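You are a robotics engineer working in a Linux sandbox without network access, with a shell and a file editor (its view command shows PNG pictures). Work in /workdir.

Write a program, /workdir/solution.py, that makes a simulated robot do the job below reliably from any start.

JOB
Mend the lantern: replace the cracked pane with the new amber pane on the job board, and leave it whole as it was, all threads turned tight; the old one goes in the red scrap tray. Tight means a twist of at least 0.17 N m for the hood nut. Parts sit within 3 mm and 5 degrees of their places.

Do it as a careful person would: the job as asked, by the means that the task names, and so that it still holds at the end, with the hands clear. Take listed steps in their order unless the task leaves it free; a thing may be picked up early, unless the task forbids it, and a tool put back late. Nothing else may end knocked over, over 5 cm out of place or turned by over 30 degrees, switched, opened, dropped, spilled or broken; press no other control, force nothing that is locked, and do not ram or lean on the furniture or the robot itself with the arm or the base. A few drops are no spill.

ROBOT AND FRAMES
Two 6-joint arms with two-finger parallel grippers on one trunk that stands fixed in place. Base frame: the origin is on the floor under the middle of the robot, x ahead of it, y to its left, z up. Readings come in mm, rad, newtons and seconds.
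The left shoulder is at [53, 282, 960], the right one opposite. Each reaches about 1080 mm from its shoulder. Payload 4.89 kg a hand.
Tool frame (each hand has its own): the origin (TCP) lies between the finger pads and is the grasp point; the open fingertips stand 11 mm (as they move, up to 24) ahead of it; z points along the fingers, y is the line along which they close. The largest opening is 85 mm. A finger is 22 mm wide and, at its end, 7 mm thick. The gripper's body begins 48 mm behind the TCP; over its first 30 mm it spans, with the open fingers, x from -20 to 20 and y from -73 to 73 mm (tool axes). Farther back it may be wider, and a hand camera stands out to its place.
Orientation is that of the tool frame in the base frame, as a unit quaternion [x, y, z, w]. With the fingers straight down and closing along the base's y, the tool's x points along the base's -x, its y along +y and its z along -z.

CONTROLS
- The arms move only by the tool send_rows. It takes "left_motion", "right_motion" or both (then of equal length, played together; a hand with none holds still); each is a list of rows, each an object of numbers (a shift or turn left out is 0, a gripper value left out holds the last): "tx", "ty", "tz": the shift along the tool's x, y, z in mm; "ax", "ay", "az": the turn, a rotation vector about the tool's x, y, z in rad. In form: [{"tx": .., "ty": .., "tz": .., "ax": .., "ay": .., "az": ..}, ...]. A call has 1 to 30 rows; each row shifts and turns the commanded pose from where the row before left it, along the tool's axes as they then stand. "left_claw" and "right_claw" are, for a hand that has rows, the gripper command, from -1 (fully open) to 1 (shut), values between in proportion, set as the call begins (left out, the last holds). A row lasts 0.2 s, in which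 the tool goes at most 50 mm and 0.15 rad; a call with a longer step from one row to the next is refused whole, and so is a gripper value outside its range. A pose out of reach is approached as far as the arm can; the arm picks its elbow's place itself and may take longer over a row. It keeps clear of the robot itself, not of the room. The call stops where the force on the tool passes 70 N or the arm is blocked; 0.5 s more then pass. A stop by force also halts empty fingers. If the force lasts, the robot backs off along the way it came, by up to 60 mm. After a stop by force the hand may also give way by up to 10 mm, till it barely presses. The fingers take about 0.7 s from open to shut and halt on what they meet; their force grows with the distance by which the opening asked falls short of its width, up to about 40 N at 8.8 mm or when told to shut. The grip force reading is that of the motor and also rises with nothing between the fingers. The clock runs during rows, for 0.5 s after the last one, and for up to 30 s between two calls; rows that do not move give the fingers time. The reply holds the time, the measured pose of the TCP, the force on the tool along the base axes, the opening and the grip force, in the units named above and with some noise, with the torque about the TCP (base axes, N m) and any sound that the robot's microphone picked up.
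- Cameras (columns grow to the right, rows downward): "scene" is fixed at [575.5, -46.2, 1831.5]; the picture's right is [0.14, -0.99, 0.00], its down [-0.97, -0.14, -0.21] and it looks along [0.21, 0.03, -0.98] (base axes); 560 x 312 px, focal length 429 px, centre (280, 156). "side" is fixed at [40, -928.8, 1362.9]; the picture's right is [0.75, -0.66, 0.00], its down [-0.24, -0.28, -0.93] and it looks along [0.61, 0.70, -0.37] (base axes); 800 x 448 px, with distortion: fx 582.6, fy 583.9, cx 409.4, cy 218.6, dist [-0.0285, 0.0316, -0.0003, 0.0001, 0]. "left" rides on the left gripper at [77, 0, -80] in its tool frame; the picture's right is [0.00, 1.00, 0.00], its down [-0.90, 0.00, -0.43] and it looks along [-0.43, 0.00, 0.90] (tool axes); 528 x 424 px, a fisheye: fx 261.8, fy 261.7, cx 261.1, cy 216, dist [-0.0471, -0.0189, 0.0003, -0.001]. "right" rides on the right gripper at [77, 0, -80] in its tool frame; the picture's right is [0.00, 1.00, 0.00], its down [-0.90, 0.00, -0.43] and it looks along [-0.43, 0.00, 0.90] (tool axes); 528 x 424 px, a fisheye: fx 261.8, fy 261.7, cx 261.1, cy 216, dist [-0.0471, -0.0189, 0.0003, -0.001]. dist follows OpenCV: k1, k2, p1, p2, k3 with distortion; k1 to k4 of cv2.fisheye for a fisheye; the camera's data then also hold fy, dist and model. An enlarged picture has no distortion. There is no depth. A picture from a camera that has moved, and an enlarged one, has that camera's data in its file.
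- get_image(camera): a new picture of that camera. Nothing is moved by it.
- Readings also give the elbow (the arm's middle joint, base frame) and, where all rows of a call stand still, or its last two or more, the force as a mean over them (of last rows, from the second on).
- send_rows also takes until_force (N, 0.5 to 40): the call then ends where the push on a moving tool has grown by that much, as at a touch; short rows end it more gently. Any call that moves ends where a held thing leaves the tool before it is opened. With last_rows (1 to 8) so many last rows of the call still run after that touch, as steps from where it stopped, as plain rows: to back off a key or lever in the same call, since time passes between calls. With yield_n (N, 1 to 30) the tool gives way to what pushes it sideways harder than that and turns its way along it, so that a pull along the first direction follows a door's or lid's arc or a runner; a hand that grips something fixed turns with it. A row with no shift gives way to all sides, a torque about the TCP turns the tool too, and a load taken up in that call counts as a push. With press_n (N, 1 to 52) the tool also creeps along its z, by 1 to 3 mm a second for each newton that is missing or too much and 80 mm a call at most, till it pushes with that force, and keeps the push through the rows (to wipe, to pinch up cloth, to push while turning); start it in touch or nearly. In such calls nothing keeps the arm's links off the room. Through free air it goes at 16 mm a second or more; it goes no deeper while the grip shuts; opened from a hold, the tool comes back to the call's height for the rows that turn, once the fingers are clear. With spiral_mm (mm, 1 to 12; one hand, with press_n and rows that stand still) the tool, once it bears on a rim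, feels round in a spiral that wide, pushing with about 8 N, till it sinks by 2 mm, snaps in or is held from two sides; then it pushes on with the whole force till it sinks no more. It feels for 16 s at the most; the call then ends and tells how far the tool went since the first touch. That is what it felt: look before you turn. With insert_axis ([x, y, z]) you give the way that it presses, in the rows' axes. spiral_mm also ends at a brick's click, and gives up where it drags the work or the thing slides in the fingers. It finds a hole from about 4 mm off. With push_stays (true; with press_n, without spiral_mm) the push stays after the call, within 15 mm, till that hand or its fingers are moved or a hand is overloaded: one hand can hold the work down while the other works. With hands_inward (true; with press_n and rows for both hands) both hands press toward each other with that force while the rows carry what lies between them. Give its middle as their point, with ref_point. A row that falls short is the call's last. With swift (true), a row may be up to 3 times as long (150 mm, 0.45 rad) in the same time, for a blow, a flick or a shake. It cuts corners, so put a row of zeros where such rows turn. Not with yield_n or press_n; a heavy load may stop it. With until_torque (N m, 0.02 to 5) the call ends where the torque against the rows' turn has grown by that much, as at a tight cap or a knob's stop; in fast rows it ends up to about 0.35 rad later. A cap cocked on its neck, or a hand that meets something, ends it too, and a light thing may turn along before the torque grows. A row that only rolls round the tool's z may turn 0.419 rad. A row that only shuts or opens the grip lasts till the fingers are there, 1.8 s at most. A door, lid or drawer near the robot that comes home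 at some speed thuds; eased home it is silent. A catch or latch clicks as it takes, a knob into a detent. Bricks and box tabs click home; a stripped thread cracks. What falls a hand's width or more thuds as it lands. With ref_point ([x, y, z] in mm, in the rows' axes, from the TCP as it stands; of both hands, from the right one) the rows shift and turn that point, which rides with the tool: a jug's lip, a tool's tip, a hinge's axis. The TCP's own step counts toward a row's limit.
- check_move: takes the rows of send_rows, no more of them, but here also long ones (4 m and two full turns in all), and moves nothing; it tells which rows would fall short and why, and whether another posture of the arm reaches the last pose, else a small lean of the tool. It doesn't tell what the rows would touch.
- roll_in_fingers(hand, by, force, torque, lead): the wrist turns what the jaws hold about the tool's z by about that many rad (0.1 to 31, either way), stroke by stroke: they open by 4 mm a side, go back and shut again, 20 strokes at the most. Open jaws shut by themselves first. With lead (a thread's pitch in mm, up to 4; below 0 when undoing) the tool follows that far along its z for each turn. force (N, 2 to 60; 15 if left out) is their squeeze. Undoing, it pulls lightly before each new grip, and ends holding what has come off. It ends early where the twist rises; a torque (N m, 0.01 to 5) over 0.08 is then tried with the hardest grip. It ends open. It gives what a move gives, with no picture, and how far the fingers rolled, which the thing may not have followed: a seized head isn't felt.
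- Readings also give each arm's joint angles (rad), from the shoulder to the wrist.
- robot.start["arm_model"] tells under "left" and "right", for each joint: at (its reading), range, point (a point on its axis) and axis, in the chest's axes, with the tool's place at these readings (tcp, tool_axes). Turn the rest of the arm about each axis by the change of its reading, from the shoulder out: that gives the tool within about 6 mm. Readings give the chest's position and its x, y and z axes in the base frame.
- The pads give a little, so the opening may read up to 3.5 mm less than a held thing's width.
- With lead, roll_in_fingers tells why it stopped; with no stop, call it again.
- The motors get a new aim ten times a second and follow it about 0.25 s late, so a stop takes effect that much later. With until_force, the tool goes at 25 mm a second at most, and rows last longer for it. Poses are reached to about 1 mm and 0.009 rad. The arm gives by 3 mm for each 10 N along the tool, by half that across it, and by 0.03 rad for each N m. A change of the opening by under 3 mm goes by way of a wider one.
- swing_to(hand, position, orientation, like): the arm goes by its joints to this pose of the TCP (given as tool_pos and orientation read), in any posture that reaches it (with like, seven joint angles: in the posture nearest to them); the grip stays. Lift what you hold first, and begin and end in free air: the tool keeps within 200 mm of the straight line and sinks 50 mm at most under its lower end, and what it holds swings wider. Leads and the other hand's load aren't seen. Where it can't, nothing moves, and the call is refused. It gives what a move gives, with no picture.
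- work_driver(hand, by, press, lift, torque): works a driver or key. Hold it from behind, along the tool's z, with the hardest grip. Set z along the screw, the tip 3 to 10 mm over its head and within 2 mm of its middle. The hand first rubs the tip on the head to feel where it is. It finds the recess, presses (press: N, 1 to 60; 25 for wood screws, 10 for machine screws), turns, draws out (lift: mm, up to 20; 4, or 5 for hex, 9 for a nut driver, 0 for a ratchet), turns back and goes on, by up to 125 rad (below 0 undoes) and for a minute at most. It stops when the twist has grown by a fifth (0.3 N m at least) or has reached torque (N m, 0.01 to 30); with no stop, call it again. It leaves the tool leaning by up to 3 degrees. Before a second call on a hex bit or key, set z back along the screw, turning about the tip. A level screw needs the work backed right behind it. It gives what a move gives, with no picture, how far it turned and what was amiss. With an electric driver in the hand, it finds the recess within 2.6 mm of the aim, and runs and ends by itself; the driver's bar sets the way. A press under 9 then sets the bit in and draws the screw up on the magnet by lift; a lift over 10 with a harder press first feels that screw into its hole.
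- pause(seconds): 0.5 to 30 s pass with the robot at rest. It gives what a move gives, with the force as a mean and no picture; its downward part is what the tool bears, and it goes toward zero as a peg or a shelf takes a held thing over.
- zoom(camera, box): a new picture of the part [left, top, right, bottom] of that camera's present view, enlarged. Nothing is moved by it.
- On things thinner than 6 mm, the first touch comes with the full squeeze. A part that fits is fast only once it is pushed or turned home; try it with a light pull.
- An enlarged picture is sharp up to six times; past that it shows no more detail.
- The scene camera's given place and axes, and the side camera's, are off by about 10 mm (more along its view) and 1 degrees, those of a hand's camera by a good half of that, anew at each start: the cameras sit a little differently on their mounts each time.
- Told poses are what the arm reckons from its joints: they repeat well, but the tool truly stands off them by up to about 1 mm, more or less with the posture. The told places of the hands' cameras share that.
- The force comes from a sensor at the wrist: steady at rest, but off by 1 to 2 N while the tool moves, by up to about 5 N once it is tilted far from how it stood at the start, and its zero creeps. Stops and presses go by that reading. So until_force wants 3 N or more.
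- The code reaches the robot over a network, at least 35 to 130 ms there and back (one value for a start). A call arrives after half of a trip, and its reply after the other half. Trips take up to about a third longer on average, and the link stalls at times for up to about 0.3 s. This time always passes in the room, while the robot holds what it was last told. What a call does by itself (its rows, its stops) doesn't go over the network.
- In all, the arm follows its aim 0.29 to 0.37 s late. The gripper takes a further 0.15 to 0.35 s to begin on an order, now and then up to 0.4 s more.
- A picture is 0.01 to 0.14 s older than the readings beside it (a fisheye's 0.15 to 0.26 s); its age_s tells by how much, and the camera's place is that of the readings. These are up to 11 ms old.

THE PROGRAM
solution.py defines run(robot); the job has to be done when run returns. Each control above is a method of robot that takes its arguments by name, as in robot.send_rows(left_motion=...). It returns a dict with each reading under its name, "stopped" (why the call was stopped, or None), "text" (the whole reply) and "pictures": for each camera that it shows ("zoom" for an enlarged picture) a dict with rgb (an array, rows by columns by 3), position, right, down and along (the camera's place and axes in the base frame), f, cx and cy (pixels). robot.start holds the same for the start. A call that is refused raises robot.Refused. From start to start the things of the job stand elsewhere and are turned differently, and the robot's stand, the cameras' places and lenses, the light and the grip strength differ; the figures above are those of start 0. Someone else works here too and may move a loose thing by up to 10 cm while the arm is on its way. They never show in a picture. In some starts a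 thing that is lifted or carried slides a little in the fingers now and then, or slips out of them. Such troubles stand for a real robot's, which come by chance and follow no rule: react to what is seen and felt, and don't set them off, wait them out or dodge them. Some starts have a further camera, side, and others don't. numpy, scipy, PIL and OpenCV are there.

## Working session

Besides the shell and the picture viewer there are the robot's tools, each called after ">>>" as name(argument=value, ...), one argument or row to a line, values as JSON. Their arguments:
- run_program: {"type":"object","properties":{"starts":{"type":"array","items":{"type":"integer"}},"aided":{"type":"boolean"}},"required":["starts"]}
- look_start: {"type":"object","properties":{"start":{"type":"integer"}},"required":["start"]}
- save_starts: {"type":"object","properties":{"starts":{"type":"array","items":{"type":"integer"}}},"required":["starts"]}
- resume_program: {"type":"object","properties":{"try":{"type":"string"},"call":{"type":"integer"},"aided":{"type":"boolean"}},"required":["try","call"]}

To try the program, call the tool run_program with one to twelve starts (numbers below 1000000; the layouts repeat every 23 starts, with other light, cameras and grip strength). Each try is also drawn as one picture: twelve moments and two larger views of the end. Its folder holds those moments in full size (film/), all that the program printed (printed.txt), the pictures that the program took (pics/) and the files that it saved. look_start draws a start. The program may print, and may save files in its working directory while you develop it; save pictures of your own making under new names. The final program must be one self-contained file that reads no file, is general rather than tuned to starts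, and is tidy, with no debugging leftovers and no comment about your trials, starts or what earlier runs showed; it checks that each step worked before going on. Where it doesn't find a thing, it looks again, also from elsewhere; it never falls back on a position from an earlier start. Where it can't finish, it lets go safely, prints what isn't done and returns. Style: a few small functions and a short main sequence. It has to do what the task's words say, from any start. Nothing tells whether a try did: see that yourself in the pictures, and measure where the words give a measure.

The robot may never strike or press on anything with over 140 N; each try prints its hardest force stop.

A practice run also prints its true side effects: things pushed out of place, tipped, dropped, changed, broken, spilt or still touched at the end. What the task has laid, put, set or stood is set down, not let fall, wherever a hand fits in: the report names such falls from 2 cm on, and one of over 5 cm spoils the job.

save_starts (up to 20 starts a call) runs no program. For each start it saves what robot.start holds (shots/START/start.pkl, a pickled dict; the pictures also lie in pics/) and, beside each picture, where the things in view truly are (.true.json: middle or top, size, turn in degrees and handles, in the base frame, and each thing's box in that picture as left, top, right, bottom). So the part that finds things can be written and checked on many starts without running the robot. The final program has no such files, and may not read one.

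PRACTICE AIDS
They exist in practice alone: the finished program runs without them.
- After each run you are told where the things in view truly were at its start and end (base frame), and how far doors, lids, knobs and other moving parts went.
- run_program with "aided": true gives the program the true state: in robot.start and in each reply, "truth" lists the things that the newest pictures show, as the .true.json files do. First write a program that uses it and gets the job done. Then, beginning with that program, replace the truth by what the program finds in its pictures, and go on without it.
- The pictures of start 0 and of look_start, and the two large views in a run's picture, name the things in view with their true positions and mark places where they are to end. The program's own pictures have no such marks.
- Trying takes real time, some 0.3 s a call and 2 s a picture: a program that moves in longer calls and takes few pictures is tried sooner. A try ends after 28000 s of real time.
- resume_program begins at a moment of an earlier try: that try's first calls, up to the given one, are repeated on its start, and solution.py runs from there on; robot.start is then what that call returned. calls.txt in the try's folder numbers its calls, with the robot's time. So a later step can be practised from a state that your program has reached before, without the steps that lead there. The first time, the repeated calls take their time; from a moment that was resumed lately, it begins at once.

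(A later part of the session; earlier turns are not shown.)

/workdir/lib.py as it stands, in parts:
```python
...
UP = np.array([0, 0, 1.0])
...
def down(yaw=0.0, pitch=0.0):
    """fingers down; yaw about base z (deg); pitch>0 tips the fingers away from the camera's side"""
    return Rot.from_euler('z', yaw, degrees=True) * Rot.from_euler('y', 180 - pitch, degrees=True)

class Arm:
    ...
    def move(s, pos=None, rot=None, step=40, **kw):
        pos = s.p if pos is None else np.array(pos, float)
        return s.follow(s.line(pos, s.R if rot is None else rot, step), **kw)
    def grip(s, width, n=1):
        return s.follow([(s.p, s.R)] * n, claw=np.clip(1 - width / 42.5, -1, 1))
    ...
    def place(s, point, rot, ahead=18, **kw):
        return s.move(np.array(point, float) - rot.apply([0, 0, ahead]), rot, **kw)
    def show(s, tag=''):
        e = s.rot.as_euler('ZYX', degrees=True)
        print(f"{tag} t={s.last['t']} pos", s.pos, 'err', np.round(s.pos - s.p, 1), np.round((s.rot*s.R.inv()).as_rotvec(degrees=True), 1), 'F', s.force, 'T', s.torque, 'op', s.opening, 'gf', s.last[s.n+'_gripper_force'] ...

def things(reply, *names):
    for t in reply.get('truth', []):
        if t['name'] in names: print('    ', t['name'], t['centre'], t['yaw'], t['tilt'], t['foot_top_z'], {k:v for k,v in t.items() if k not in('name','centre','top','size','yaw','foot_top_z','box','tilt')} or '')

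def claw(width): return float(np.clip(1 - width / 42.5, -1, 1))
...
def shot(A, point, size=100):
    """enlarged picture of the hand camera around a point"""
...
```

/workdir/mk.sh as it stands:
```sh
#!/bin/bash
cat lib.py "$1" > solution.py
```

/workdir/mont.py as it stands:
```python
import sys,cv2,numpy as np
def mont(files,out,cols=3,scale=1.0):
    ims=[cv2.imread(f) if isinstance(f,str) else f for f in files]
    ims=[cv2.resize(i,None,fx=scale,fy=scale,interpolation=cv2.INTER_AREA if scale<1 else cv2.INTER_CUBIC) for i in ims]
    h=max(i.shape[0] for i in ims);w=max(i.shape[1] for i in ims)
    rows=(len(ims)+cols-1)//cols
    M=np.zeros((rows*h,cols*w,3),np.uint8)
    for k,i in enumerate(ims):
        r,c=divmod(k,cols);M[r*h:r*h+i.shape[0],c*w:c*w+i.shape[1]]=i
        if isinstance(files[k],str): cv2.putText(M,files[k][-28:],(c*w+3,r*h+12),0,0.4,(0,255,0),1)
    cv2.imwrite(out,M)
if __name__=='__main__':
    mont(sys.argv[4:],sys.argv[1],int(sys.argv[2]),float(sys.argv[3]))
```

```bash
cd /workdir; cut -c1-170 runs/007_start1/printed.txt | head -48; tail -3 runs/007_start1/calls.txt
```

```text
at t=8.6 pos [775.5  50.4 926.2] err [0.5 0.4 0.2] [-0.   0.2  0.2] F [ 0.36 -0.06  0.86] T [0.   0.04 0.02] op 34.0 gf 0.0 []
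turned t=12.7 pos [775.5  49.8 927.1] err [ 0.5 -0.1  0.3] [-0.3 -0.   0.3] F [ 0.2 -2.   1.7] T [-0.05  0.07  0.  ] op 24.5 gf 41.6 []
pull t=13.9 pos [775.5  49.8 927.1] err [ 0.5 -0.1 -2.2] [-0.4 -0.1  0.5] F [ 0.86 -2.78 -2.45] T [-0.07  0.    0.01] op 24.5 gf 42.3 []
back t=18.4 pos [775.6  50.5 926.8] err [ 0.6  0.5 -0. ] [-0.   0.2  0.1] F [-0.1  0.4  0.7] T [-0.06  0.    0.  ] op 34.0 gf 0.1 []
turned t=22.7 pos [775.3  49.9 927.8] err [ 0.3 -0.1  0.2] [-0.1  0.   0.3] F [-0.6 -2.5  0.6] T [-0.04  0.   -0.02] op 24.5 gf 41.8 []
pull t=24.0 pos [775.3  50.  927.8] err [ 0.3  0.  -2.3] [-0.1  0.   0.3] F [ 0.1  -2.58 -2.82] T [-0.08 -0.01 -0.01] op 24.5 gf 41.8 []
back t=28.3 pos [775.   50.9 927.4] err [-0.   0.9 -0.2] [ 0.   0.  -0.2] F [-0.3 -0.1  1. ] T [ 0.02 -0.02  0.  ] op 34.0 gf 0.0 []
turned t=32.5 pos [775.3  50.2 928.2] err [ 0.3  0.2 -0.2] [-0.3 -0.   0.1] F [ 0.4 -2.8  0.4] T [-0.03  0.03  0.  ] op 24.5 gf 41.7 []
pull t=33.8 pos [775.3  50.2 928.3] err [ 0.3  0.2 -2.6] [-0.  -0.1 -0.1] F [ 0.06 -0.25 -6.53] T [-0.09 -0.02  0.02] op 24.5 gf 42.1 []
back t=38.1 pos [775.4  50.5 928.7] err [0.4 0.5 0.3] [ 0.1  0.1 -0.1] F [-0.1  0.3  0.8] T [-0.04 -0.03  0.  ] op 34.0 gf 0.0 []
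turned t=42.4 pos [775.3  50.2 929.2] err [ 0.3  0.2 -0. ] [-0.  -0.   0.1] F [0.  0.6 0.6] T [-0.06  0.01  0.  ] op 24.5 gf 41.8 []
pull t=43.6 pos [775.3  50.2 929.2] err [ 0.3  0.2 -2.5] [0.  0.1 0.1] F [ 0.24  0.11 -4.18] T [-0.02 -0.01  0.02] op 24.5 gf 42.2 []
back t=47.9 pos [775.6  50.2 929. ] err [ 0.6  0.2 -0.2] [-0.   0.2 -0. ] F [-0.4 -0.2  0.9] T [ 0.04 -0.04  0.  ] op 34.0 gf 0.0 []
turned t=52.2 pos [775.6  50.4 930. ] err [ 0.6  0.4 -0. ] [-0.1  0.2  0.1] F [-0.2  0.5  1. ] T [-0.06  0.   -0.01] op 24.5 gf 41.7 []
pull t=53.5 pos [775.3  50.5 932.8] err [0.3 0.5 0.3] [ 0.   0.1 -0.1] F [-0.06  0.34  0.49] T [-0.01 -0.03 -0.02] op 24.5 gf 41.1 []
strokes 5
     lantern hood [825.0, 0.0, 923.0] -90.0 0 [897.0, 950.0] 
     hood nut [775.0, 51.0, 915.0] -32.0 0 [908.0, 922.0] 
     hood nut [874.0, -50.0, 908.0] -90.0 0 [901.0, 915.0] 
up t=54.8 pos [775.3  50.3 938.3] err [ 0.3  0.3 -0.2] [ 0.   0.1 -0.1] F [ 0.2   0.19 -0.08] T [-0.04  0.06  0.  ] op 24.5 gf 41.3 []
over t=61.3 pos [669.9  30.3 784.9] err [-0.1  0.3 -0.1] [-0.1 -0.1  0.3] F [0.29 0.34 0.18] T [-0.09  0.08  0.02] op 24.5 gf 42.0 []
down t=62.9 pos [670.3  30.1 780. ] err [0. 0. 0.] [0. 0. 0.] F [ 0.2 -0.2  1.4] T [0.02 0.03 0.01] op 24.5 gf 41.9 ["stopped in row 5 (left hand): the force on the tool 
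open t=64.2 pos [670.3  30.1 780. ] err [0. 0. 0.] [0. 0. 0.] F [ 0.04 -0.31  1.35] T [0.03 0.04 0.  ] op 40.0 gf 0.1 []
at t=76.2 pos [871.6 -47.1 925.9] err [-0.5 -0.   0.4] [ 0.  -0.1 -0.1] F [-0.2   0.19  0.17] T [ 0.04 -0.02  0.01] op 33.5 gf 0.2 []
turned t=79.5 pos [874.4 -54.  926.9] err [-0.2  0.1  1.1] [ 0.2 -0.   0.1] F [ 0.  -0.4  3.3] T [-0.13  0.   -0.04] op 24.0 gf 41.7 []
pull t=80.7 pos [874.4 -54.  926.9] err [-0.2  0.  -1.4] [ 0.2 -0.1 -0.1] F [ 0.39 -0.13 -1.76] T [-0.01 -0.08  0.02] op 24.0 gf 42.2 []
back t=84.0 pos [872.1 -47.2 925.8] err [-0.  -0.1 -0. ] [-0.2  0.   0. ] F [-0.6 -0.4  0.2] T [ 0.05 -0.06  0.01] op 34.0 gf 0.2 []
turned t=87.3 pos [874.3 -53.6 927. ] err [-0.3  0.5  0.8] [ 0.  -0.1  0.2] F [1.7 0.4 3.6] T [-0.13  0.08  0.  ] op 24.8 gf 41.5 []
pull t=88.5 pos [874.3 -53.6 927. ] err [-0.3  0.5 -1.6] [-0.  -0.2 -0.1] F [ 0.38  0.58 -1.93] T [-0.06 -0.04  0.06] op 24.8 gf 41.8 []
back t=91.7 pos [872.  -47.2 925.7] err [-0.1 -0.1 -0.4] [ 0.2  0.1 -0.2] F [-0.2 -0.6 -0.2] T [ 0.08 -0.01  0.02] op 33.5 gf 0.0 []
turned t=95.2 pos [874.8 -54.1 926.9] err [0.2 0.  0.4] [ 0.2 -0.1  0.1] F [ 0.7 -0.7  3.1] T [ 0.03 -0.01 -0.02] op 24.8 gf 41.0 []
pull t=96.5 pos [874.8 -54.1 927. ] err [ 0.2 -0.  -2. ] [ 0.2 -0.1 -0.2] F [-0.38 -0.55 -4.52] T [ 0.02 -0.09  0.04] op 24.8 gf 41.9 []
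back t=99.8 pos [871.8 -47.3 926.2] err [-0.3 -0.2 -0.3] [ 0.1 -0.1 -0. ] F [-0.1 -0.5  0.1] T [0.05 0.01 0.01] op 33.5 gf 0.0 []
turned t=103.0 pos [874.8 -53.9 927. ] err [0.2 0.1 0.2] [ 0.2 -0.1  0.1] F [ 1.6 -0.7  0.3] T [ 0.   -0.1   0.01] op 24.0 gf 41.9 []
pull t=104.3 pos [874.7 -53.9 927. ] err [ 0.1  0.1 -2.3] [ 0.2 -0.1  0. ] F [-0.49 -0.6  -4.63] T [-0.01 -0.12  0.03] op 24.0 gf 42.3 []
back t=107.6 pos [872.  -47.2 926.8] err [-0.2 -0.  -0. ] [ 0.2 -0.  -0.2] F [ 0.3 -0.6 -0.4] T [0.05 0.06 0.01] op 34.0 gf 0.1 []
turned t=111.0 pos [874.6 -54.1 926.9] err [-0.  -0.1 -0.3] [ 0.1  0.  -0. ] F [ 1.9 -0.2 -0.1] T [-0.05 -0.03  0.02] op 24.8 gf 41.9 []
pull t=112.3 pos [874.7 -54.  926.9] err [ 0.1 -0.1 -2.8] [ 0.   0.1 -0. ] F [ 0.05 -2.17 -4.19] T [-0.06  0.    0.05] op 24.8 gf 42.4 []
back t=115.8 pos [872.1 -47.5 927.1] err [-0.2 -0.3 -0.1] [ 0.1 -0.1 -0. ] F [ 0.4 -0.6  0.2] T [0.07 0.07 0.01] op 34.5 gf 0.1 []
turned t=119.1 pos [874.8 -53.8 927.4] err [ 0.2  0.1 -0.1] [ 0.1 -0.   0.1] F [ 1.3  0.1 -0.4] T [-0.03  0.01  0.03] op 24.8 gf 41.7 []
pull t=120.3 pos [874.8 -53.7 927.4] err [ 0.2  0.1 -2.6] [ 0.  -0.1 -0.1] F [-0.19 -0.03 -5.2 ] T [-0.07 -0.04  0.04] op 24.8 gf 41.8 []
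back t=124.0 pos [872.  -46.5 927.6] err [-0.3  0.7  0.1] [-0.2  0.  -0.1] F [ 0.1  0.2 -0.6] T [-0.04  0.01 -0.01] op 34.5 gf 0.0 []
turned t=127.3 pos [874.6 -54.1 927.8] err [-0.  -0.2 -0. ] [-0.2 -0.1  0.1] F [ 0.9 -3.6 -0.1] T [-0.03  0.   -0.01] op 24.0 gf 41.7 []
pull t=128.5 pos [874.6 -54.  927.8] err [-0.  -0.2 -2.5] [-0.1 -0.2  0.3] F [ 0.04 -3.75 -3.21] T [-0.01 -0.15 -0.01] op 24.0 gf 41.9 []
back t=132.4 pos [871.9 -47.2 928.1] err [-0.4  0.1  0.3] [ 0.1 -0.1  0.2] F [ 0.  -0.1 -0.3] T [-0.01  0.02  0.01] op 34.0 gf 0.1 []
turned t=135.9 pos [874.8 -54.2 928.3] err [ 0.2 -0.5  0.2] [0.  0.2 0.1] F [ 0.2 -3.6 -1.4] T [-0.04 -0.01 -0.02] op 24.8 gf 41.6 []
pull t=137.2 pos [874.9 -54.1 928.3] err [ 0.2 -0.4 -2.3] [0.  0.1 0.1] F [-0.71 -3.26 -4.93] T [-0.12 -0.13  0.01] op 24.8 gf 42.0 []
back t=140.7 pos [872.2 -47.1 928.1] err [-0.1  0.3  0. ] [-0.2  0.  -0.2] F [-0.4 -1.   0.4] T [ 0.14 -0.05  0.03] op 34.5 gf 0.1 []
76 183.9 s send_rows
77 186.0 s send_rows
78 186.1 s get_image
```

```bash
cd /workdir; cat > e6.py <<'E'
def run(robot):
    L, R = Arm(robot, 'left'), Arm(robot, 'right')
    y = 0
    rot = down(0, 15)
    L.place([825, y, 1000], rot, claw=claw(45))
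    L.place([825, y, 940], rot, step=20, still=2); L.show('at knob')
    L.grip(0); L.show('grip')
    robot.zoom(camera='side', box=[330, 130, 490, 290])
    L.move(L.p + UP * 20, step=5, still=3); L.show('lifted')
    robot.get_image(camera='left')
    robot.zoom(camera='side', box=[330, 130, 490, 290])
    shot(L, [775, 50, 920], 100)
    L.move(L.p + UP * 20, step=10); L.move([700, 190, L.p[2]])
    L.place([700, 190, 940 - 142 + 8], rot, still=2); L.show('over')
    L.move(L.p - UP * 15, step=2, until_force=4); L.show('down')
    L.grip(45); L.move(L.p + UP * 60)
    L.move([700, 190, 1020])
    L.move([760, 0, 1020], down(0, 0), still=2, claw=-1)
    robot.get_image(camera='left')
    shot(L, [825, 0, 897], 200)
    shot(L, [775, 50, 897], 60)
    shot(L, [775, -50, 897], 60)
    L.move([600, 300, 1050])
    robot.zoom(camera='side', box=[360, 170, 480, 260])
    r = robot.get_image(camera='scene'); things(r, 'lantern hood', 'brass keeper')
E
./mk.sh e6.py
```

```text
(no output)
```

>>> resume_program(
  try="007_start1",
  call=78,
  aided=true,
)

```text
start 1: the program ran to its end; ended at 212 s after 23 calls; force stops 0; side effects: none; picture: runs/008_start1/film.png
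truly, at the start (base frame, mm): amber pane middle [865.0, 200.0, 812.0], turned -90.0 degrees; amber pane middle [825.0, -50.0, 828.0], turned 0.0 degrees; amber pane middle [825.0, 50.0, 828.0], turned 0.0 degrees; brass keeper middle [825.0, 0.0, 892.0], turned -90.0 degrees; lantern hood middle [825.0, 0.0, 923.0], turned -90.0 degrees; hood nut middle [775.0, 50.0, 908.0], turned -90.0 degrees; hood nut middle [875.0, -50.0, 908.0], turned -90.0 degrees; cracked pane middle [775.0, 0.0, 828.0], turned -90.0 degrees; red scrap tray top [845.0, -290.0, 759.0], turned -90.0 degrees
truly, at the end (base frame, mm): amber pane middle [865.0, 200.0, 812.0], turned -90.0 degrees; amber pane middle [825.0, -50.0, 828.0], turned 0.0 degrees; amber pane middle [875.0, 0.0, 828.0], turned -90.0 degrees; amber pane middle [825.0, 50.0, 828.0], turned 0.0 degrees; brass keeper middle [825.0, 0.0, 892.0], turned -90.0 degrees; lantern hood middle [701.0, 190.0, 781.0], turned -90.0 degrees; hood nut middle [671.0, 30.0, 762.0], turned 178.0 degrees; hood nut middle [669.0, -39.0, 762.0], turned -35.0 degrees; cracked pane middle [775.0, 0.0, 828.0], turned -90.0 degrees; red scrap tray top [845.0, -290.0, 759.0], turned -90.0 degrees; scrap tray middle [845.0, -290.0, 770.0], turned -90.0 degrees
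at knob t=190.4 pos [ 8.201e+02 -2.000e-01  9.572e+02] err [-0.2 -0.2 -0.2] [-0.1  0.2  0.2] F [0.   0.36 1.84] T [-0.03  0.08  0.02] op 45.2 gf 0.1 []
grip t=192.5 pos [ 8.201e+02 -2.000e-01  9.574e+02] err [-0.2 -0.2  0. ] [-0.1  0.2  0.2] F [0.09 0.45 1.89] T [ 0.    0.05 -0.01] op 23.5 gf 41.7 []
lifted t=194.6 pos [ 8.203e+02 -3.000e-01  9.774e+02] err [-0.  -0.3  0. ] [-0.1  0.3  0.2] F [-0.5   0.1  -1.24] T [ 0.   -0.03  0.  ] op 23.5 gf 41.7 []
over t=201.6 pos [695.1 189.4 823.5] err [-0.2 -0.6  0.1] [-0.2 -0.   0.1] F [ 0.1   0.53 -0.89] T [ 0.   -0.03  0.01] op 23.5 gf 42.3 []
down t=203.5 pos [695.2 189.5 815.7] err [0. 0. 0.] [0. 0. 0.] F [ 0.1  0.3 -0.4] T [-0.04  0.07  0.  ] op 23.5 gf 41.6 ["stopped in row 7 (left hand): the force on the tool changed by as much as was asked; the commanded pose now lies on the row's line, as far along as th"]
     brass keeper [825.0, 0.0, 892.0] -90.0 0 [887.0, 897.0] 
     lantern hood [701.0, 190.0, 781.0] -90.0 0 [755.0, 808.0]
```

```bash
cd /workdir; d=$(ls -d runs/* | tail -1); ls $d/pics; tail -2 $d/calls.txt; python3 mont.py v/a.png 3 1 $(ls $d/pics/*.png | tail -10 | head -9)
```

```text
103_scene.json
103_scene.png
107_zoom.json
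107_zoom.png
109_left.json
109_left.png
110_zoom.json
110_zoom.png
111_zoom.json
111_zoom.png
122_left.json
122_left.png
123_zoom.json
123_zoom.png
124_zoom.json
124_zoom.png
125_zoom.json
125_zoom.png
127_zoom.json
127_zoom.png
128_scene.json
128_scene.png
100 212.3 s zoom
101 212.4 s get_image
```

View /workdir/v/a.png

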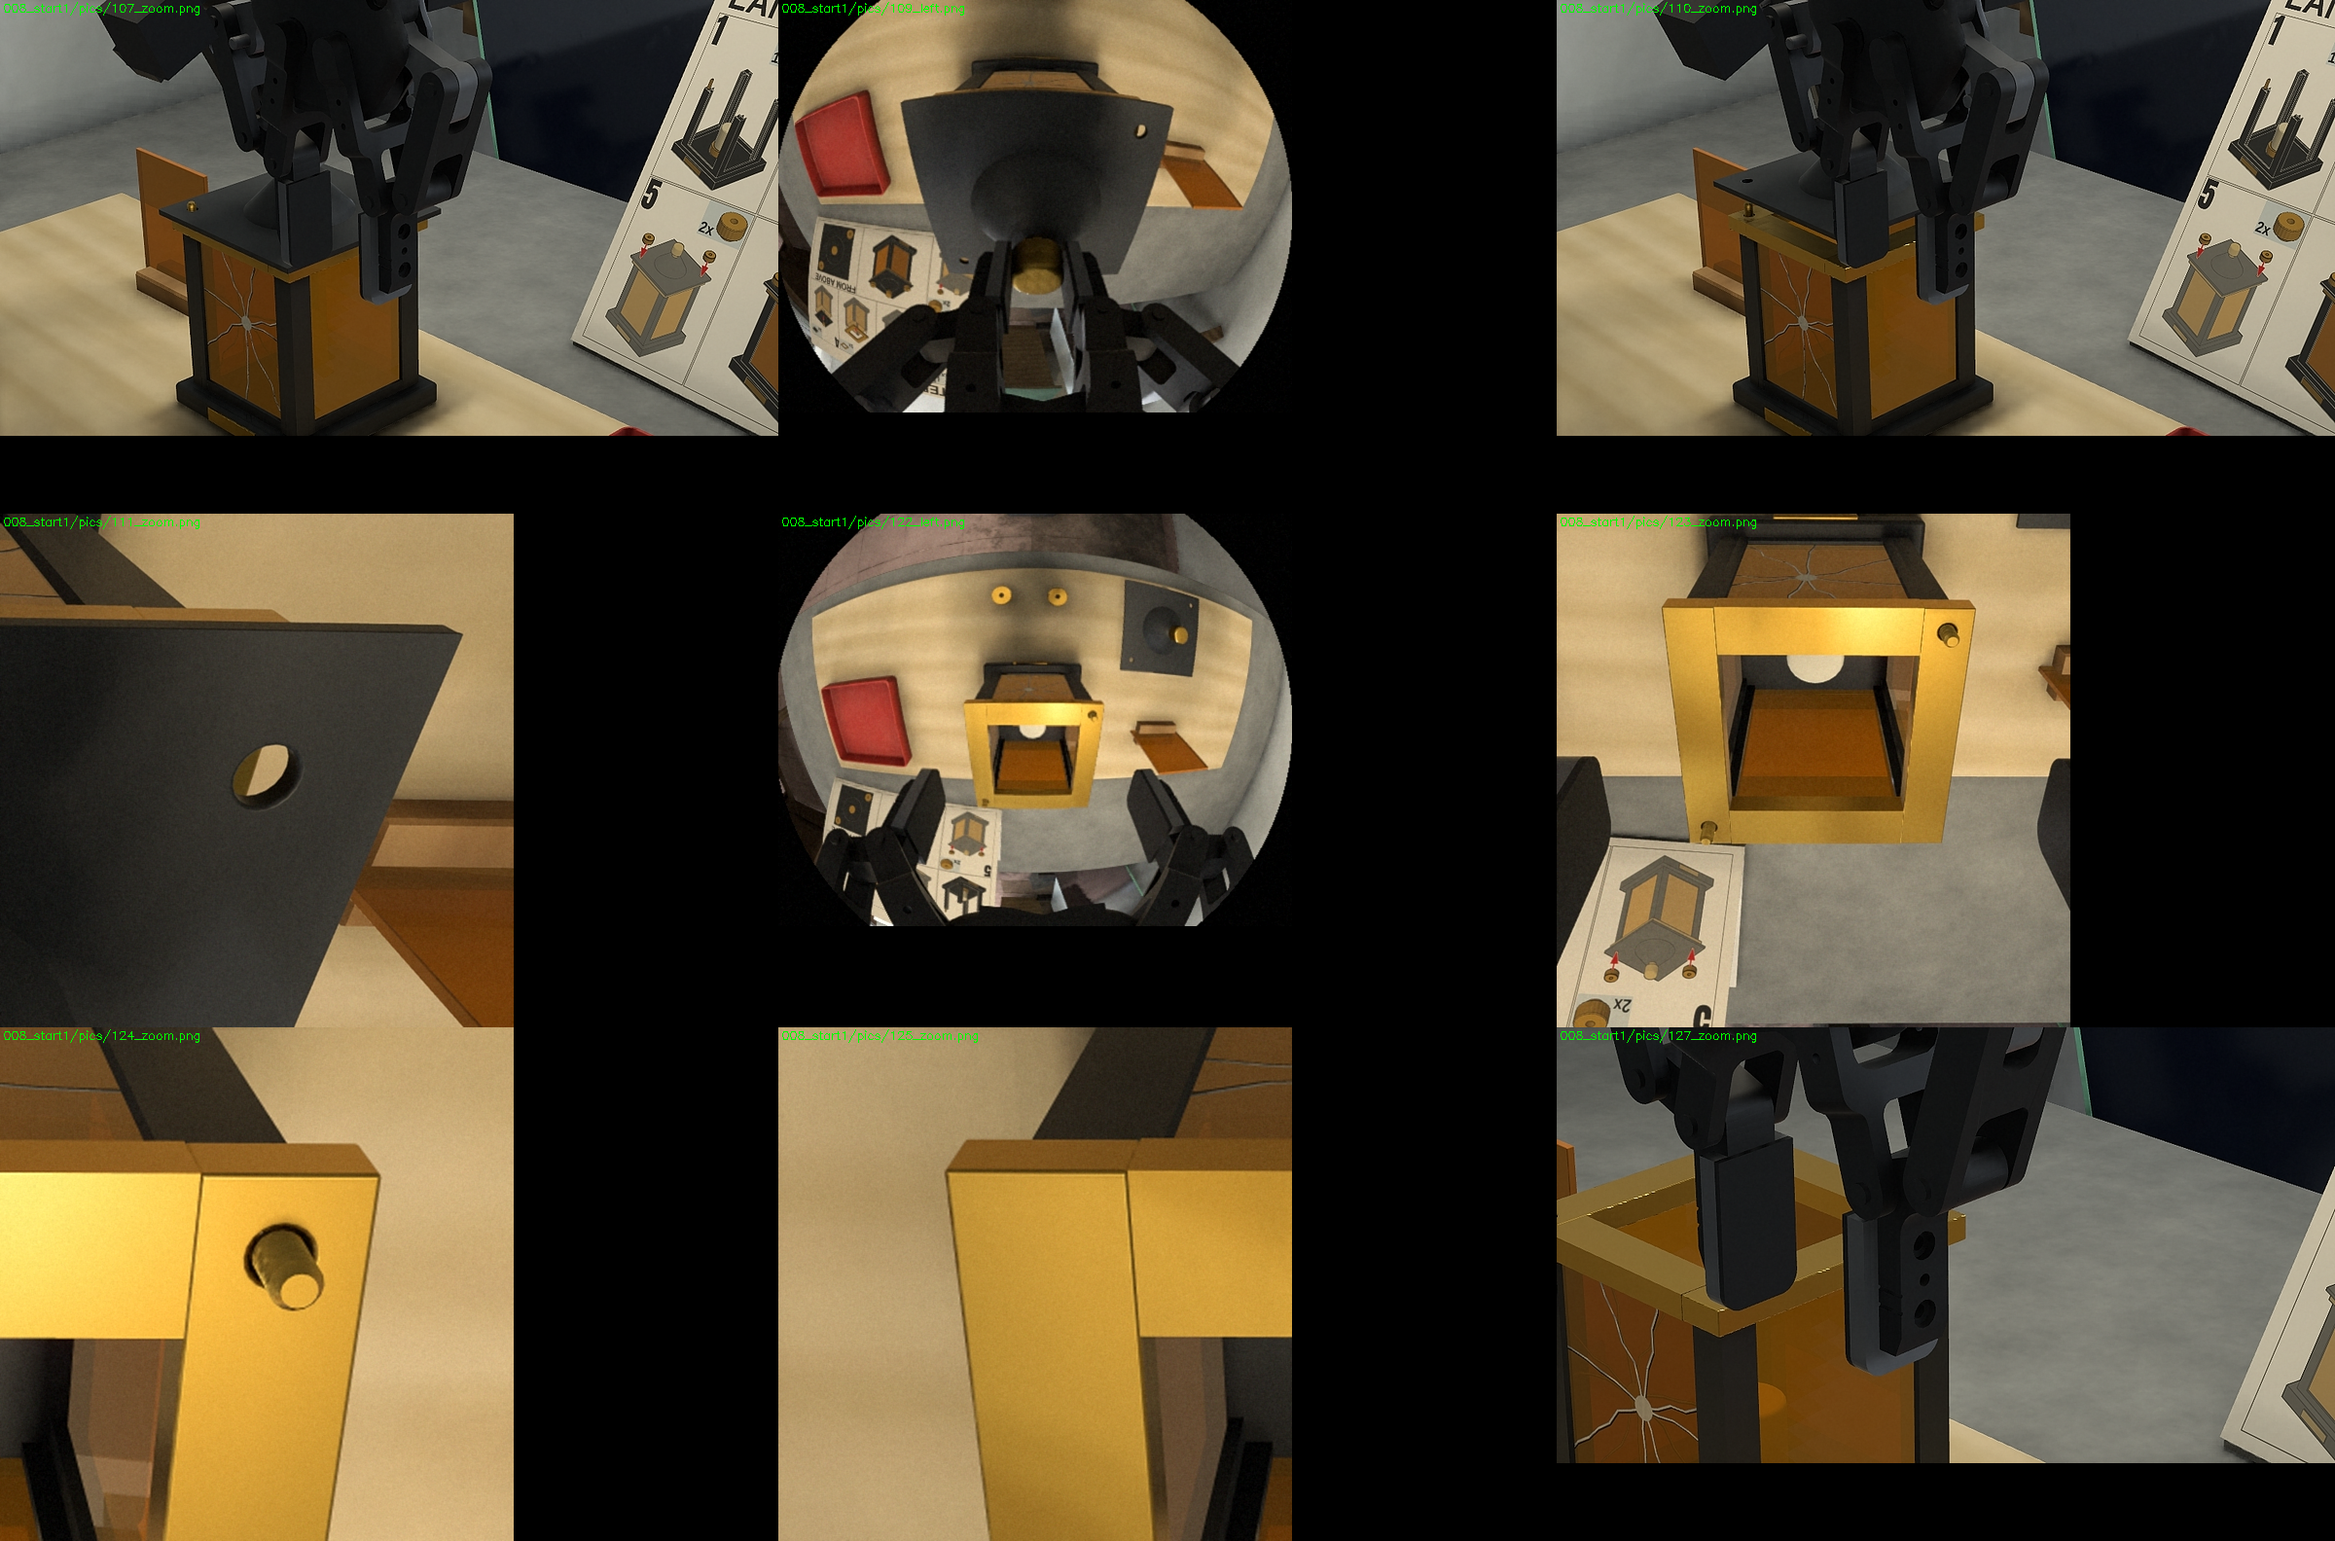

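```bash
cd /workdir; cat > e7.py <<'E'
def run(robot):
    L, R = Arm(robot, 'left'), Arm(robot, 'right')
    y = 0
    R.move([450, -330, 1100])
    rot = down(0, 10)
    L.place([825, y+50, 960], rot, claw=claw(40))
    L.place([825, y+50, 892], rot, step=20, still=2); L.show('at bar')
    L.grip(0); L.show('grip')
    L.move(L.p + UP * 30, step=5, still=3); L.show('lifted')
    r = robot.get_image(camera='left'); things(r, 'brass keeper')
    robot.zoom(camera='side', box=[330, 130, 490, 290])
    L.move(L.p + UP * 20, step=10); L.move([700, 390, L.p[2]])
    L.place([700, 390, 760 + 8], rot, still=2); L.show('over')
    r = robot.get_image(camera='left'); things(r, 'brass keeper')
    L.move(L.p - UP * 15, step=2, until_force=4); L.show('down')
    L.grip(40); L.move(L.p + UP * 60)
    L.move([700, 300, 1020])
    L.move([800, 0, 980], down(0, 0), still=2, claw=-1)
    robot.get_image(camera='left')
    shot(L, [775, 50, 886], 70)
    shot(L, [775, -50, 886], 70)
    L.move([700, 0, 930], down(0, 20), still=2)
    shot(L, [775, 0, 886], 200)
    L.move([600, 300, 1050], down())
    robot.zoom(camera='side', box=[330, 170, 450, 260])
    r = robot.get_image(camera='scene'); things(r, 'lantern hood', 'brass keeper')
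E
./mk.sh e7.py
```

```text
(no output)
```

>>> resume_program(
  try="008_start1",
  call=101,
  aided=true,
)

```text
start 1: the program ran to its end; ended at 242 s after 24 calls; force stops 0; side effects: none; picture: runs/009_start1/film.png
truly, at the start (base frame, mm): amber pane middle [865.0, 200.0, 812.0], turned -90.0 degrees; amber pane middle [825.0, -50.0, 828.0], turned 0.0 degrees; amber pane middle [825.0, 50.0, 828.0], turned 0.0 degrees; brass keeper middle [825.0, 0.0, 892.0], turned -90.0 degrees; lantern hood middle [825.0, 0.0, 923.0], turned -90.0 degrees; hood nut middle [775.0, 50.0, 908.0], turned -90.0 degrees; hood nut middle [875.0, -50.0, 908.0], turned -90.0 degrees; cracked pane middle [775.0, 0.0, 828.0], turned -90.0 degrees; red scrap tray top [845.0, -290.0, 759.0], turned -90.0 degrees
truly, at the end (base frame, mm): amber pane middle [865.0, 200.0, 812.0], turned -90.0 degrees; amber pane middle [825.0, -50.0, 828.0], turned 0.0 degrees; amber pane middle [875.0, 0.0, 828.0], turned -90.0 degrees; amber pane middle [825.0, 50.0, 828.0], turned 0.0 degrees; brass keeper middle [700.0, 341.0, 760.0], turned -90.0 degrees; lantern hood middle [701.0, 190.0, 781.0], turned -90.0 degrees; hood nut middle [671.0, 30.0, 762.0], turned 178.0 degrees; hood nut middle [669.0, -39.0, 762.0], turned -35.0 degrees; cracked pane middle [775.0, 0.0, 828.0], turned -90.0 degrees; red scrap tray top [845.0, -290.0, 759.0], turned -90.0 degrees
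at bar t=218.5 pos [821.6  50.  909.2] err [-0.3 -0.  -0.5] [-0.  -0.1  0.2] F [0.05 0.46 1.67] T [-0.09 -0.01  0.01] op 40.5 gf 0.0 []
grip t=219.9 pos [822.7  49.9 909.1] err [ 0.8 -0.1 -0.6] [-0.  -0.1  0.1] F [-0.1   0.15  1.39] T [0.08 0.1  0.02] op 20.0 gf 41.8 []
lifted t=222.4 pos [822.8  50.3 939.2] err [ 0.9  0.3 -0.5] [ 0.2 -0.1  0.1] F [-0.34  0.03 -0.71] T [ 0.05 -0.05 -0.02] op 20.0 gf 41.5 []
     brass keeper [825.0, 1.0, 922.0] -90.0 0 [917.0, 927.0] 
over t=228.4 pos [697.  390.4 785.5] err [ 0.2  0.4 -0.2] [ 0.2 -0.1  0.1] F [ 0.04  0.17 -0.39] T [ 0.04  0.   -0.01] op 20.0 gf 42.2 []
     brass keeper [700.0, 341.0, 768.0] -90.0 0 [763.0, 773.0] 
down t=230.0 pos [697.1 390.6 780.6] err [0. 0. 0.] [0. 0. 0.] F [-0.2  0.7  2. ] T [-0.03  0.06  0.  ] op 20.0 gf 41.7 ["stopped in row 5 (left hand): the force on the tool changed by as much as was asked; the commanded pose now lies on the row's line, as far along as th"]
     brass keeper [700.0, 341.0, 760.0] -90.0 0 [755.0, 765.0] 
     lantern hood [701.0, 190.0, 781.0] -90.0 0 [755.0, 808.0]
```

```bash
cd /workdir; d=$(ls -d runs/* | tail -1); tail -1 $d/calls.txt; python3 mont.py v/a.png 3 0.8 $(ls $d/pics/*.png | tail -9 | head -8)
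```

```text
125 241.8 s get_image
```

View /workdir/v/a.png

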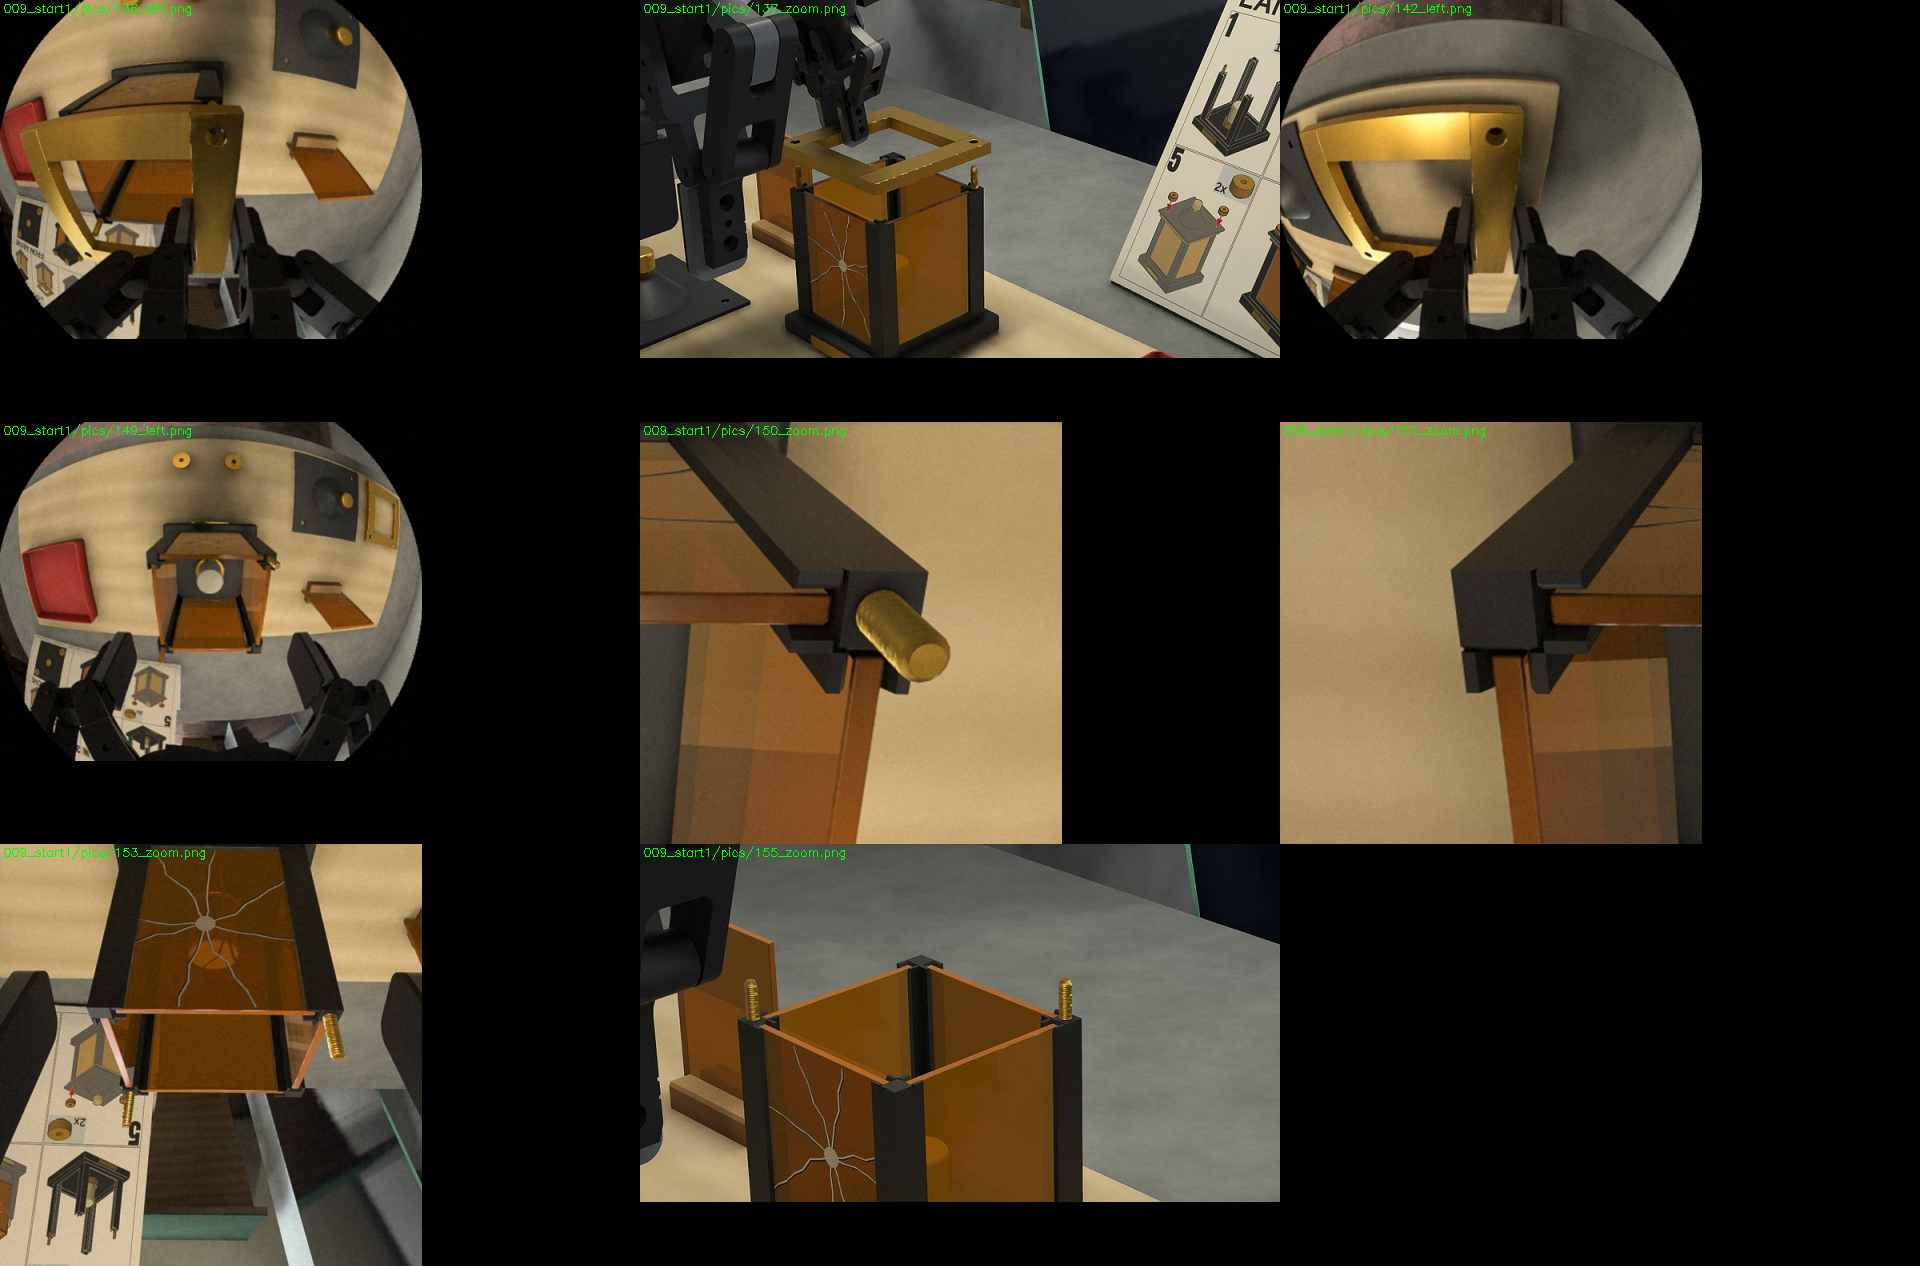

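```bash
cd /workdir; cat > e8.py <<'E'
def run(robot):
    L, R = Arm(robot, 'left'), Arm(robot, 'right')
    y = 0
    rot = down(90, 10)
    R.move([600, -200, 1050], down())
    R.place([775, y, 960], rot, claw=claw(30))
    R.place([775, y, 886 - 10], rot, step=20, still=2); R.show('at pane')
    R.grip(0); R.show('grip')
    R.move(R.p + UP * 30, step=10, still=2); R.show('lifted')
    R.move(R.p + UP * 100, step=15, still=2); R.show('lifted')
    r = robot.get_image(camera='right'); things(r, 'cracked pane')
    foot = R.R.inv().apply(np.array([775, y, 771 + 130]) - R.p)
    R.move([775, y - 290, R.p[2]])
    Q = Rot.from_euler('y', -52, degrees=True) * R.R
    R.move(np.array([905, y - 290, 830]) - Q.apply(foot), Q); R.show('tipped')
    R.move(np.array([905, y - 290, 770]) - Q.apply(foot), Q, still=2); R.show('over')
    R.move(R.p - UP * 15, step=2, until_force=3); R.show('down')
    robot.zoom(camera='side', box=[360, 200, 600, 380])
    for w in (20, 40, 55, 70, 85):
        R.grip(w); R.show('open')
        things(robot.get_image(camera='right'), 'cracked pane')
    robot.zoom(camera='side', box=[360, 200, 600, 380])
    R.move(R.p - Q.apply([0, 0, 15]), step=5)
    R.move(R.p + UP * 100)
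    R.move([550, -300, 1050], down())
    rot = down(-90, 0)
    L.place([865, y + 200, 930], rot, claw=claw(30))
    L.place([865, y + 200, 870 - 14], rot, step=20, still=2); L.show('at pane')
    L.grip(0); L.show('grip')
    L.move(L.p + UP * 80, step=15, still=2); L.show('lifted')
    things(robot.get_image(camera='left'), 'amber pane')
    L.place([775, y + 150, 1005], rot)
    L.place([775, y, 1005], rot)
    L.place([775, y, 887 + 101 + 4], rot, still=2); L.show('over')
    things(robot.get_image(camera='left'), 'amber pane')
    shot(L, [775, y + 44, 900], 100)
    L.move(L.p - UP * 20, step=2, until_force=4); L.show('down')
    L.place([775, y, 771 + 101 - 4], rot, step=5, until_force=6); L.show('down')
    L.grip(30); L.move(L.p + UP * 60)
    L.move([600, 300, 1050], down())
    r = robot.get_image(camera='scene'); things(r, 'amber pane', 'cracked pane')
E
./mk.sh e8.py
```

```text
(no output)
```

>>> resume_program(
  try="009_start1",
  call=125,
  aided=true,
)

```text
start 1: the program ran to its end; ended at 298 s after 42 calls; force stops 0; side effects: none; picture: runs/010_start1/film.png
truly, at the start (base frame, mm): amber pane middle [865.0, 200.0, 812.0], turned -90.0 degrees; amber pane middle [825.0, -50.0, 828.0], turned 0.0 degrees; amber pane middle [825.0, 50.0, 828.0], turned 0.0 degrees; brass keeper middle [825.0, 0.0, 892.0], turned -90.0 degrees; lantern hood middle [825.0, 0.0, 923.0], turned -90.0 degrees; hood nut middle [775.0, 50.0, 908.0], turned -90.0 degrees; hood nut middle [875.0, -50.0, 908.0], turned -90.0 degrees; cracked pane middle [775.0, 0.0, 828.0], turned -90.0 degrees; red scrap tray top [845.0, -290.0, 759.0], turned -90.0 degrees
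truly, at the end (base frame, mm): amber pane middle [776.0, -19.0, 916.0], turned -91.0 degrees; amber pane middle [826.0, -56.0, 828.0], turned 4.0 degrees; amber pane middle [873.0, -3.0, 828.0], turned -86.0 degrees; amber pane middle [820.0, 44.0, 828.0], turned 4.0 degrees; brass keeper middle [700.0, 341.0, 760.0], turned -90.0 degrees; lantern hood middle [701.0, 190.0, 781.0], turned -90.0 degrees; hood nut middle [671.0, 30.0, 762.0], turned 178.0 degrees; hood nut middle [669.0, -39.0, 762.0], turned -35.0 degrees; cracked pane middle [841.0, -291.0, 761.0], turned -88.0 degrees; red scrap tray top [845.0, -290.0, 759.0], turned -90.0 degrees; scrap tray middle [845.0, -290.0, 770.0], turned -90.0 degrees
6] err [0.2 0.  0.2] [-0.1  0.5  0.1] F [ 1.19 -1.27 -2.05] T [ 0.1  -0.02  0.22] op 55.2 gf 0.3 []
     cracked pane [852.0, -290.0, 785.0] -90.0 65 [759.0, 811.0] 
open t=268.3 pos [ 808.  -293.2  834.5] err [0.3 0.  0.1] [-0.1  0.5  0.1] F [ 1.13 -1.36 -2.15] T [ 0.11 -0.09  0.22] op 70.0 gf 0.2 []
     cracked pane [850.0, -290.0, 781.0] -89.0 69 [759.0, 804.0] 
open t=269.7 pos [ 808.  -293.2  834.4] err [0.3 0.  0. ] [-0.1  0.5  0.1] F [ 1.04 -1.5  -1.95] T [ 0.13 -0.06  0.24] op 85.2 gf 0.0 []
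     cracked pane [843.0, -290.0, 779.0] -89.0 71 [759.0, 800.0] 
at pane t=280.8 pos [865.2 200.2 873.4] err [ 0.2  0.2 -0.6] [ 0.3 -0.   0.1] F [0.42 0.05 0.93] T [0.   0.05 0.  ] op 30.0 gf 0.0 []
grip t=282.3 pos [865.2 200.2 873.4] err [ 0.2  0.2 -0.6] [0.3 0.1 0.1] F [ 0.35 -0.09  1.07] T [ 0.04  0.08 -0.01] op 4.0 gf 38.5 []
lifted t=284.6 pos [865.  200.3 953.5] err [-0.   0.3 -0.5] [ 0.4 -0.1  0.2] F [ 0.37  0.2  -0.23] T [-0.02  0.07  0.  ] op 4.0 gf 38.3 []
     amber pane [865.0, 200.0, 893.0] -90.0 0 [835.0, 950.0] 
     amber pane [825.0, -50.0, 828.0] 0.0 0 [771.0, 886.0] 
     amber pane [875.0, 0.0, 828.0] -90.0 0 [771.0, 886.0] 
     amber pane [825.0, 50.0, 828.0] 0.0 0 [771.0, 886.0] 
over t=289.0 pos [ 7.7540e+02 -2.0000e-01  1.0094e+03] err [ 0.4 -0.2 -0.6] [0.1 0.1 0.2] F [0.49 0.12 0.11] T [-0.04  0.06 -0.01] op 4.0 gf 38.0 []
     amber pane [776.0, 0.0, 949.0] -90.0 1 [891.0, 1007.0] 
     amber pane [826.0, -56.0, 828.0] 4.0 0 [771.0, 886.0] 
     amber pane [873.0, -3.0, 828.0] -86.0 0 [771.0, 886.0] 
     amber pane [820.0, 44.0, 828.0] 4.0 0 [771.0, 886.0] 
down t=290.8 pos [ 7.7570e+02 -2.0000e-01  1.0047e+03] err [0. 0. 0.] [0. 0. 0.] F [ 0.1 -0.1  1.3] T [0.03 0.02 0.  ] op 4.0 gf 38.1 ["stopped in row 5 (left hand): the force on the tool changed by as much as was asked; the commanded pose now lies on the row's line, as far along as th"]
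down t=291.9 pos [ 7.7550e+02 -2.0000e-01  1.0047e+03] err [0. 0. 0.] [0. 0. 0.] F [ 0.3 -0.2  2.1] T [ 0.09  0.07 -0.01] op 4.0 gf 38.1 ["stopped in row 3 (left hand): the force on the tool changed by as much as was asked; the commanded pose now lies on the row's line, as far along as th"]
     amber pane [776.0, -19.0, 916.0] -91.0 56 [848.0, 985.0] 
     amber pane [826.0, -56.0, 828.0] 4.0 0 [771.0, 886.0] 
     amber pane [873.0, -3.0, 828.0] -86.0 0 [771.0, 886.0] 
     amber pane [820.0, 44.0, 828.0] 4.0 0 [771.0, 886.0] 
     cracked pane [841.0, -291.0, 761.0] -88.0 90 [759.0, 763.0]
```

```bash
cd /workdir; d=$(ls -d runs/* | tail -1); tail -1 $d/calls.txt; head -14 $d/printed.txt | cut -c1-200; f=($(ls $d/pics/*.png | tail -12)); python3 mont.py v/a.png 3 0.7 ${f[0]} ${f[1]} ${f[7]} ${f[9]} ${f[10]} ${f[11]}
```

```text
167 297.7 s get_image
at pane t=248.9 pos [774.8  -2.8 892.9] err [-0.2  0.4 -0.8] [-0.2  0.2 -0. ] F [0.09 0.05 0.14] T [0.05 0.   0.01] op 30.5 gf 0.1 []
grip t=250.3 pos [774.8  -2.8 893. ] err [-0.2  0.4 -0.7] [-0.2  0.2 -0. ] F [ 0.38 -0.21  0.29] T [0.   0.05 0.04] op 4.0 gf 38.8 []
lifted t=252.0 pos [774.9  -2.7 922.2] err [-0.1  0.5 -1.5] [-0.2  0.2 -0. ] F [ 0.31  0.22 -1.74] T [-0.02  0.01  0.01] op 4.0 gf 38.5 []
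lifted t=254.5 pos [ 775.    -3.  1022.8] err [ 0.   0.1 -0.9] [-0.2  0.2 -0. ] F [-0.08  0.06 -1.64] T [0.03 0.05 0.01] op 4.0 gf 37.8 []
     cracked pane [775.0, 0.0, 958.0] -90.0 0 [901.0, 1016.0] 
tipped t=259.2 pos [ 808.5 -293.2  904.3] err [ 0.2 -0.  -1.2] [-0.1  0.2  0.1] F [ 1.3 -0.9 -2.5] T [0.07 0.05 0.18] op 4.0 gf 38.6 []
over t=260.7 pos [ 807.6 -293.2  844.3] err [-0.7 -0.1 -1.2] [-0.1  0.2  0.1] F [ 1.08 -1.   -2.51] T [0.08 0.01 0.18] op 4.0 gf 38.4 []
down t=262.8 pos [ 807.7 -293.2  834.4] err [0. 0. 0.] [0. 0. 0.] F [ 1.6 -1.  -1.4] T [0.08 0.01 0.24] op 4.0 gf 38.3 ["stopped in row 8 (right hand): the force on the tool changed by as much as was 
open t=264.2 pos [ 807.9 -293.2  834.8] err [0.2 0.  0.4] [0.  0.4 0.1] F [ 1.17 -1.05 -1.68] T [ 0.12 -0.01  0.23] op 20.0 gf 0.3 []
     cracked pane [857.0, -290.0, 792.0] -90.0 57 [759.0, 826.0] 
open t=265.6 pos [ 807.9 -293.2  834.7] err [0.2 0.  0.3] [0.  0.4 0.1] F [ 1.   -1.29 -1.93] T [ 0.11 -0.02  0.24] op 40.0 gf 0.3 []
     cracked pane [854.0, -290.0, 788.0] -90.0 62 [759.0, 817.0] 
open t=266.9 pos [ 807.9 -293.2  834.6] err [0.2 0.  0.2] [-0.1  0.5  0.1] F [ 1.19 -1.27 -2.05] T [ 0.1  -0.02  0.22] op 55.2 gf 0.3 []
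     cracked pane [852.0, -290.0, 785.0] -90.0 65 [759.0, 811.0] 
```

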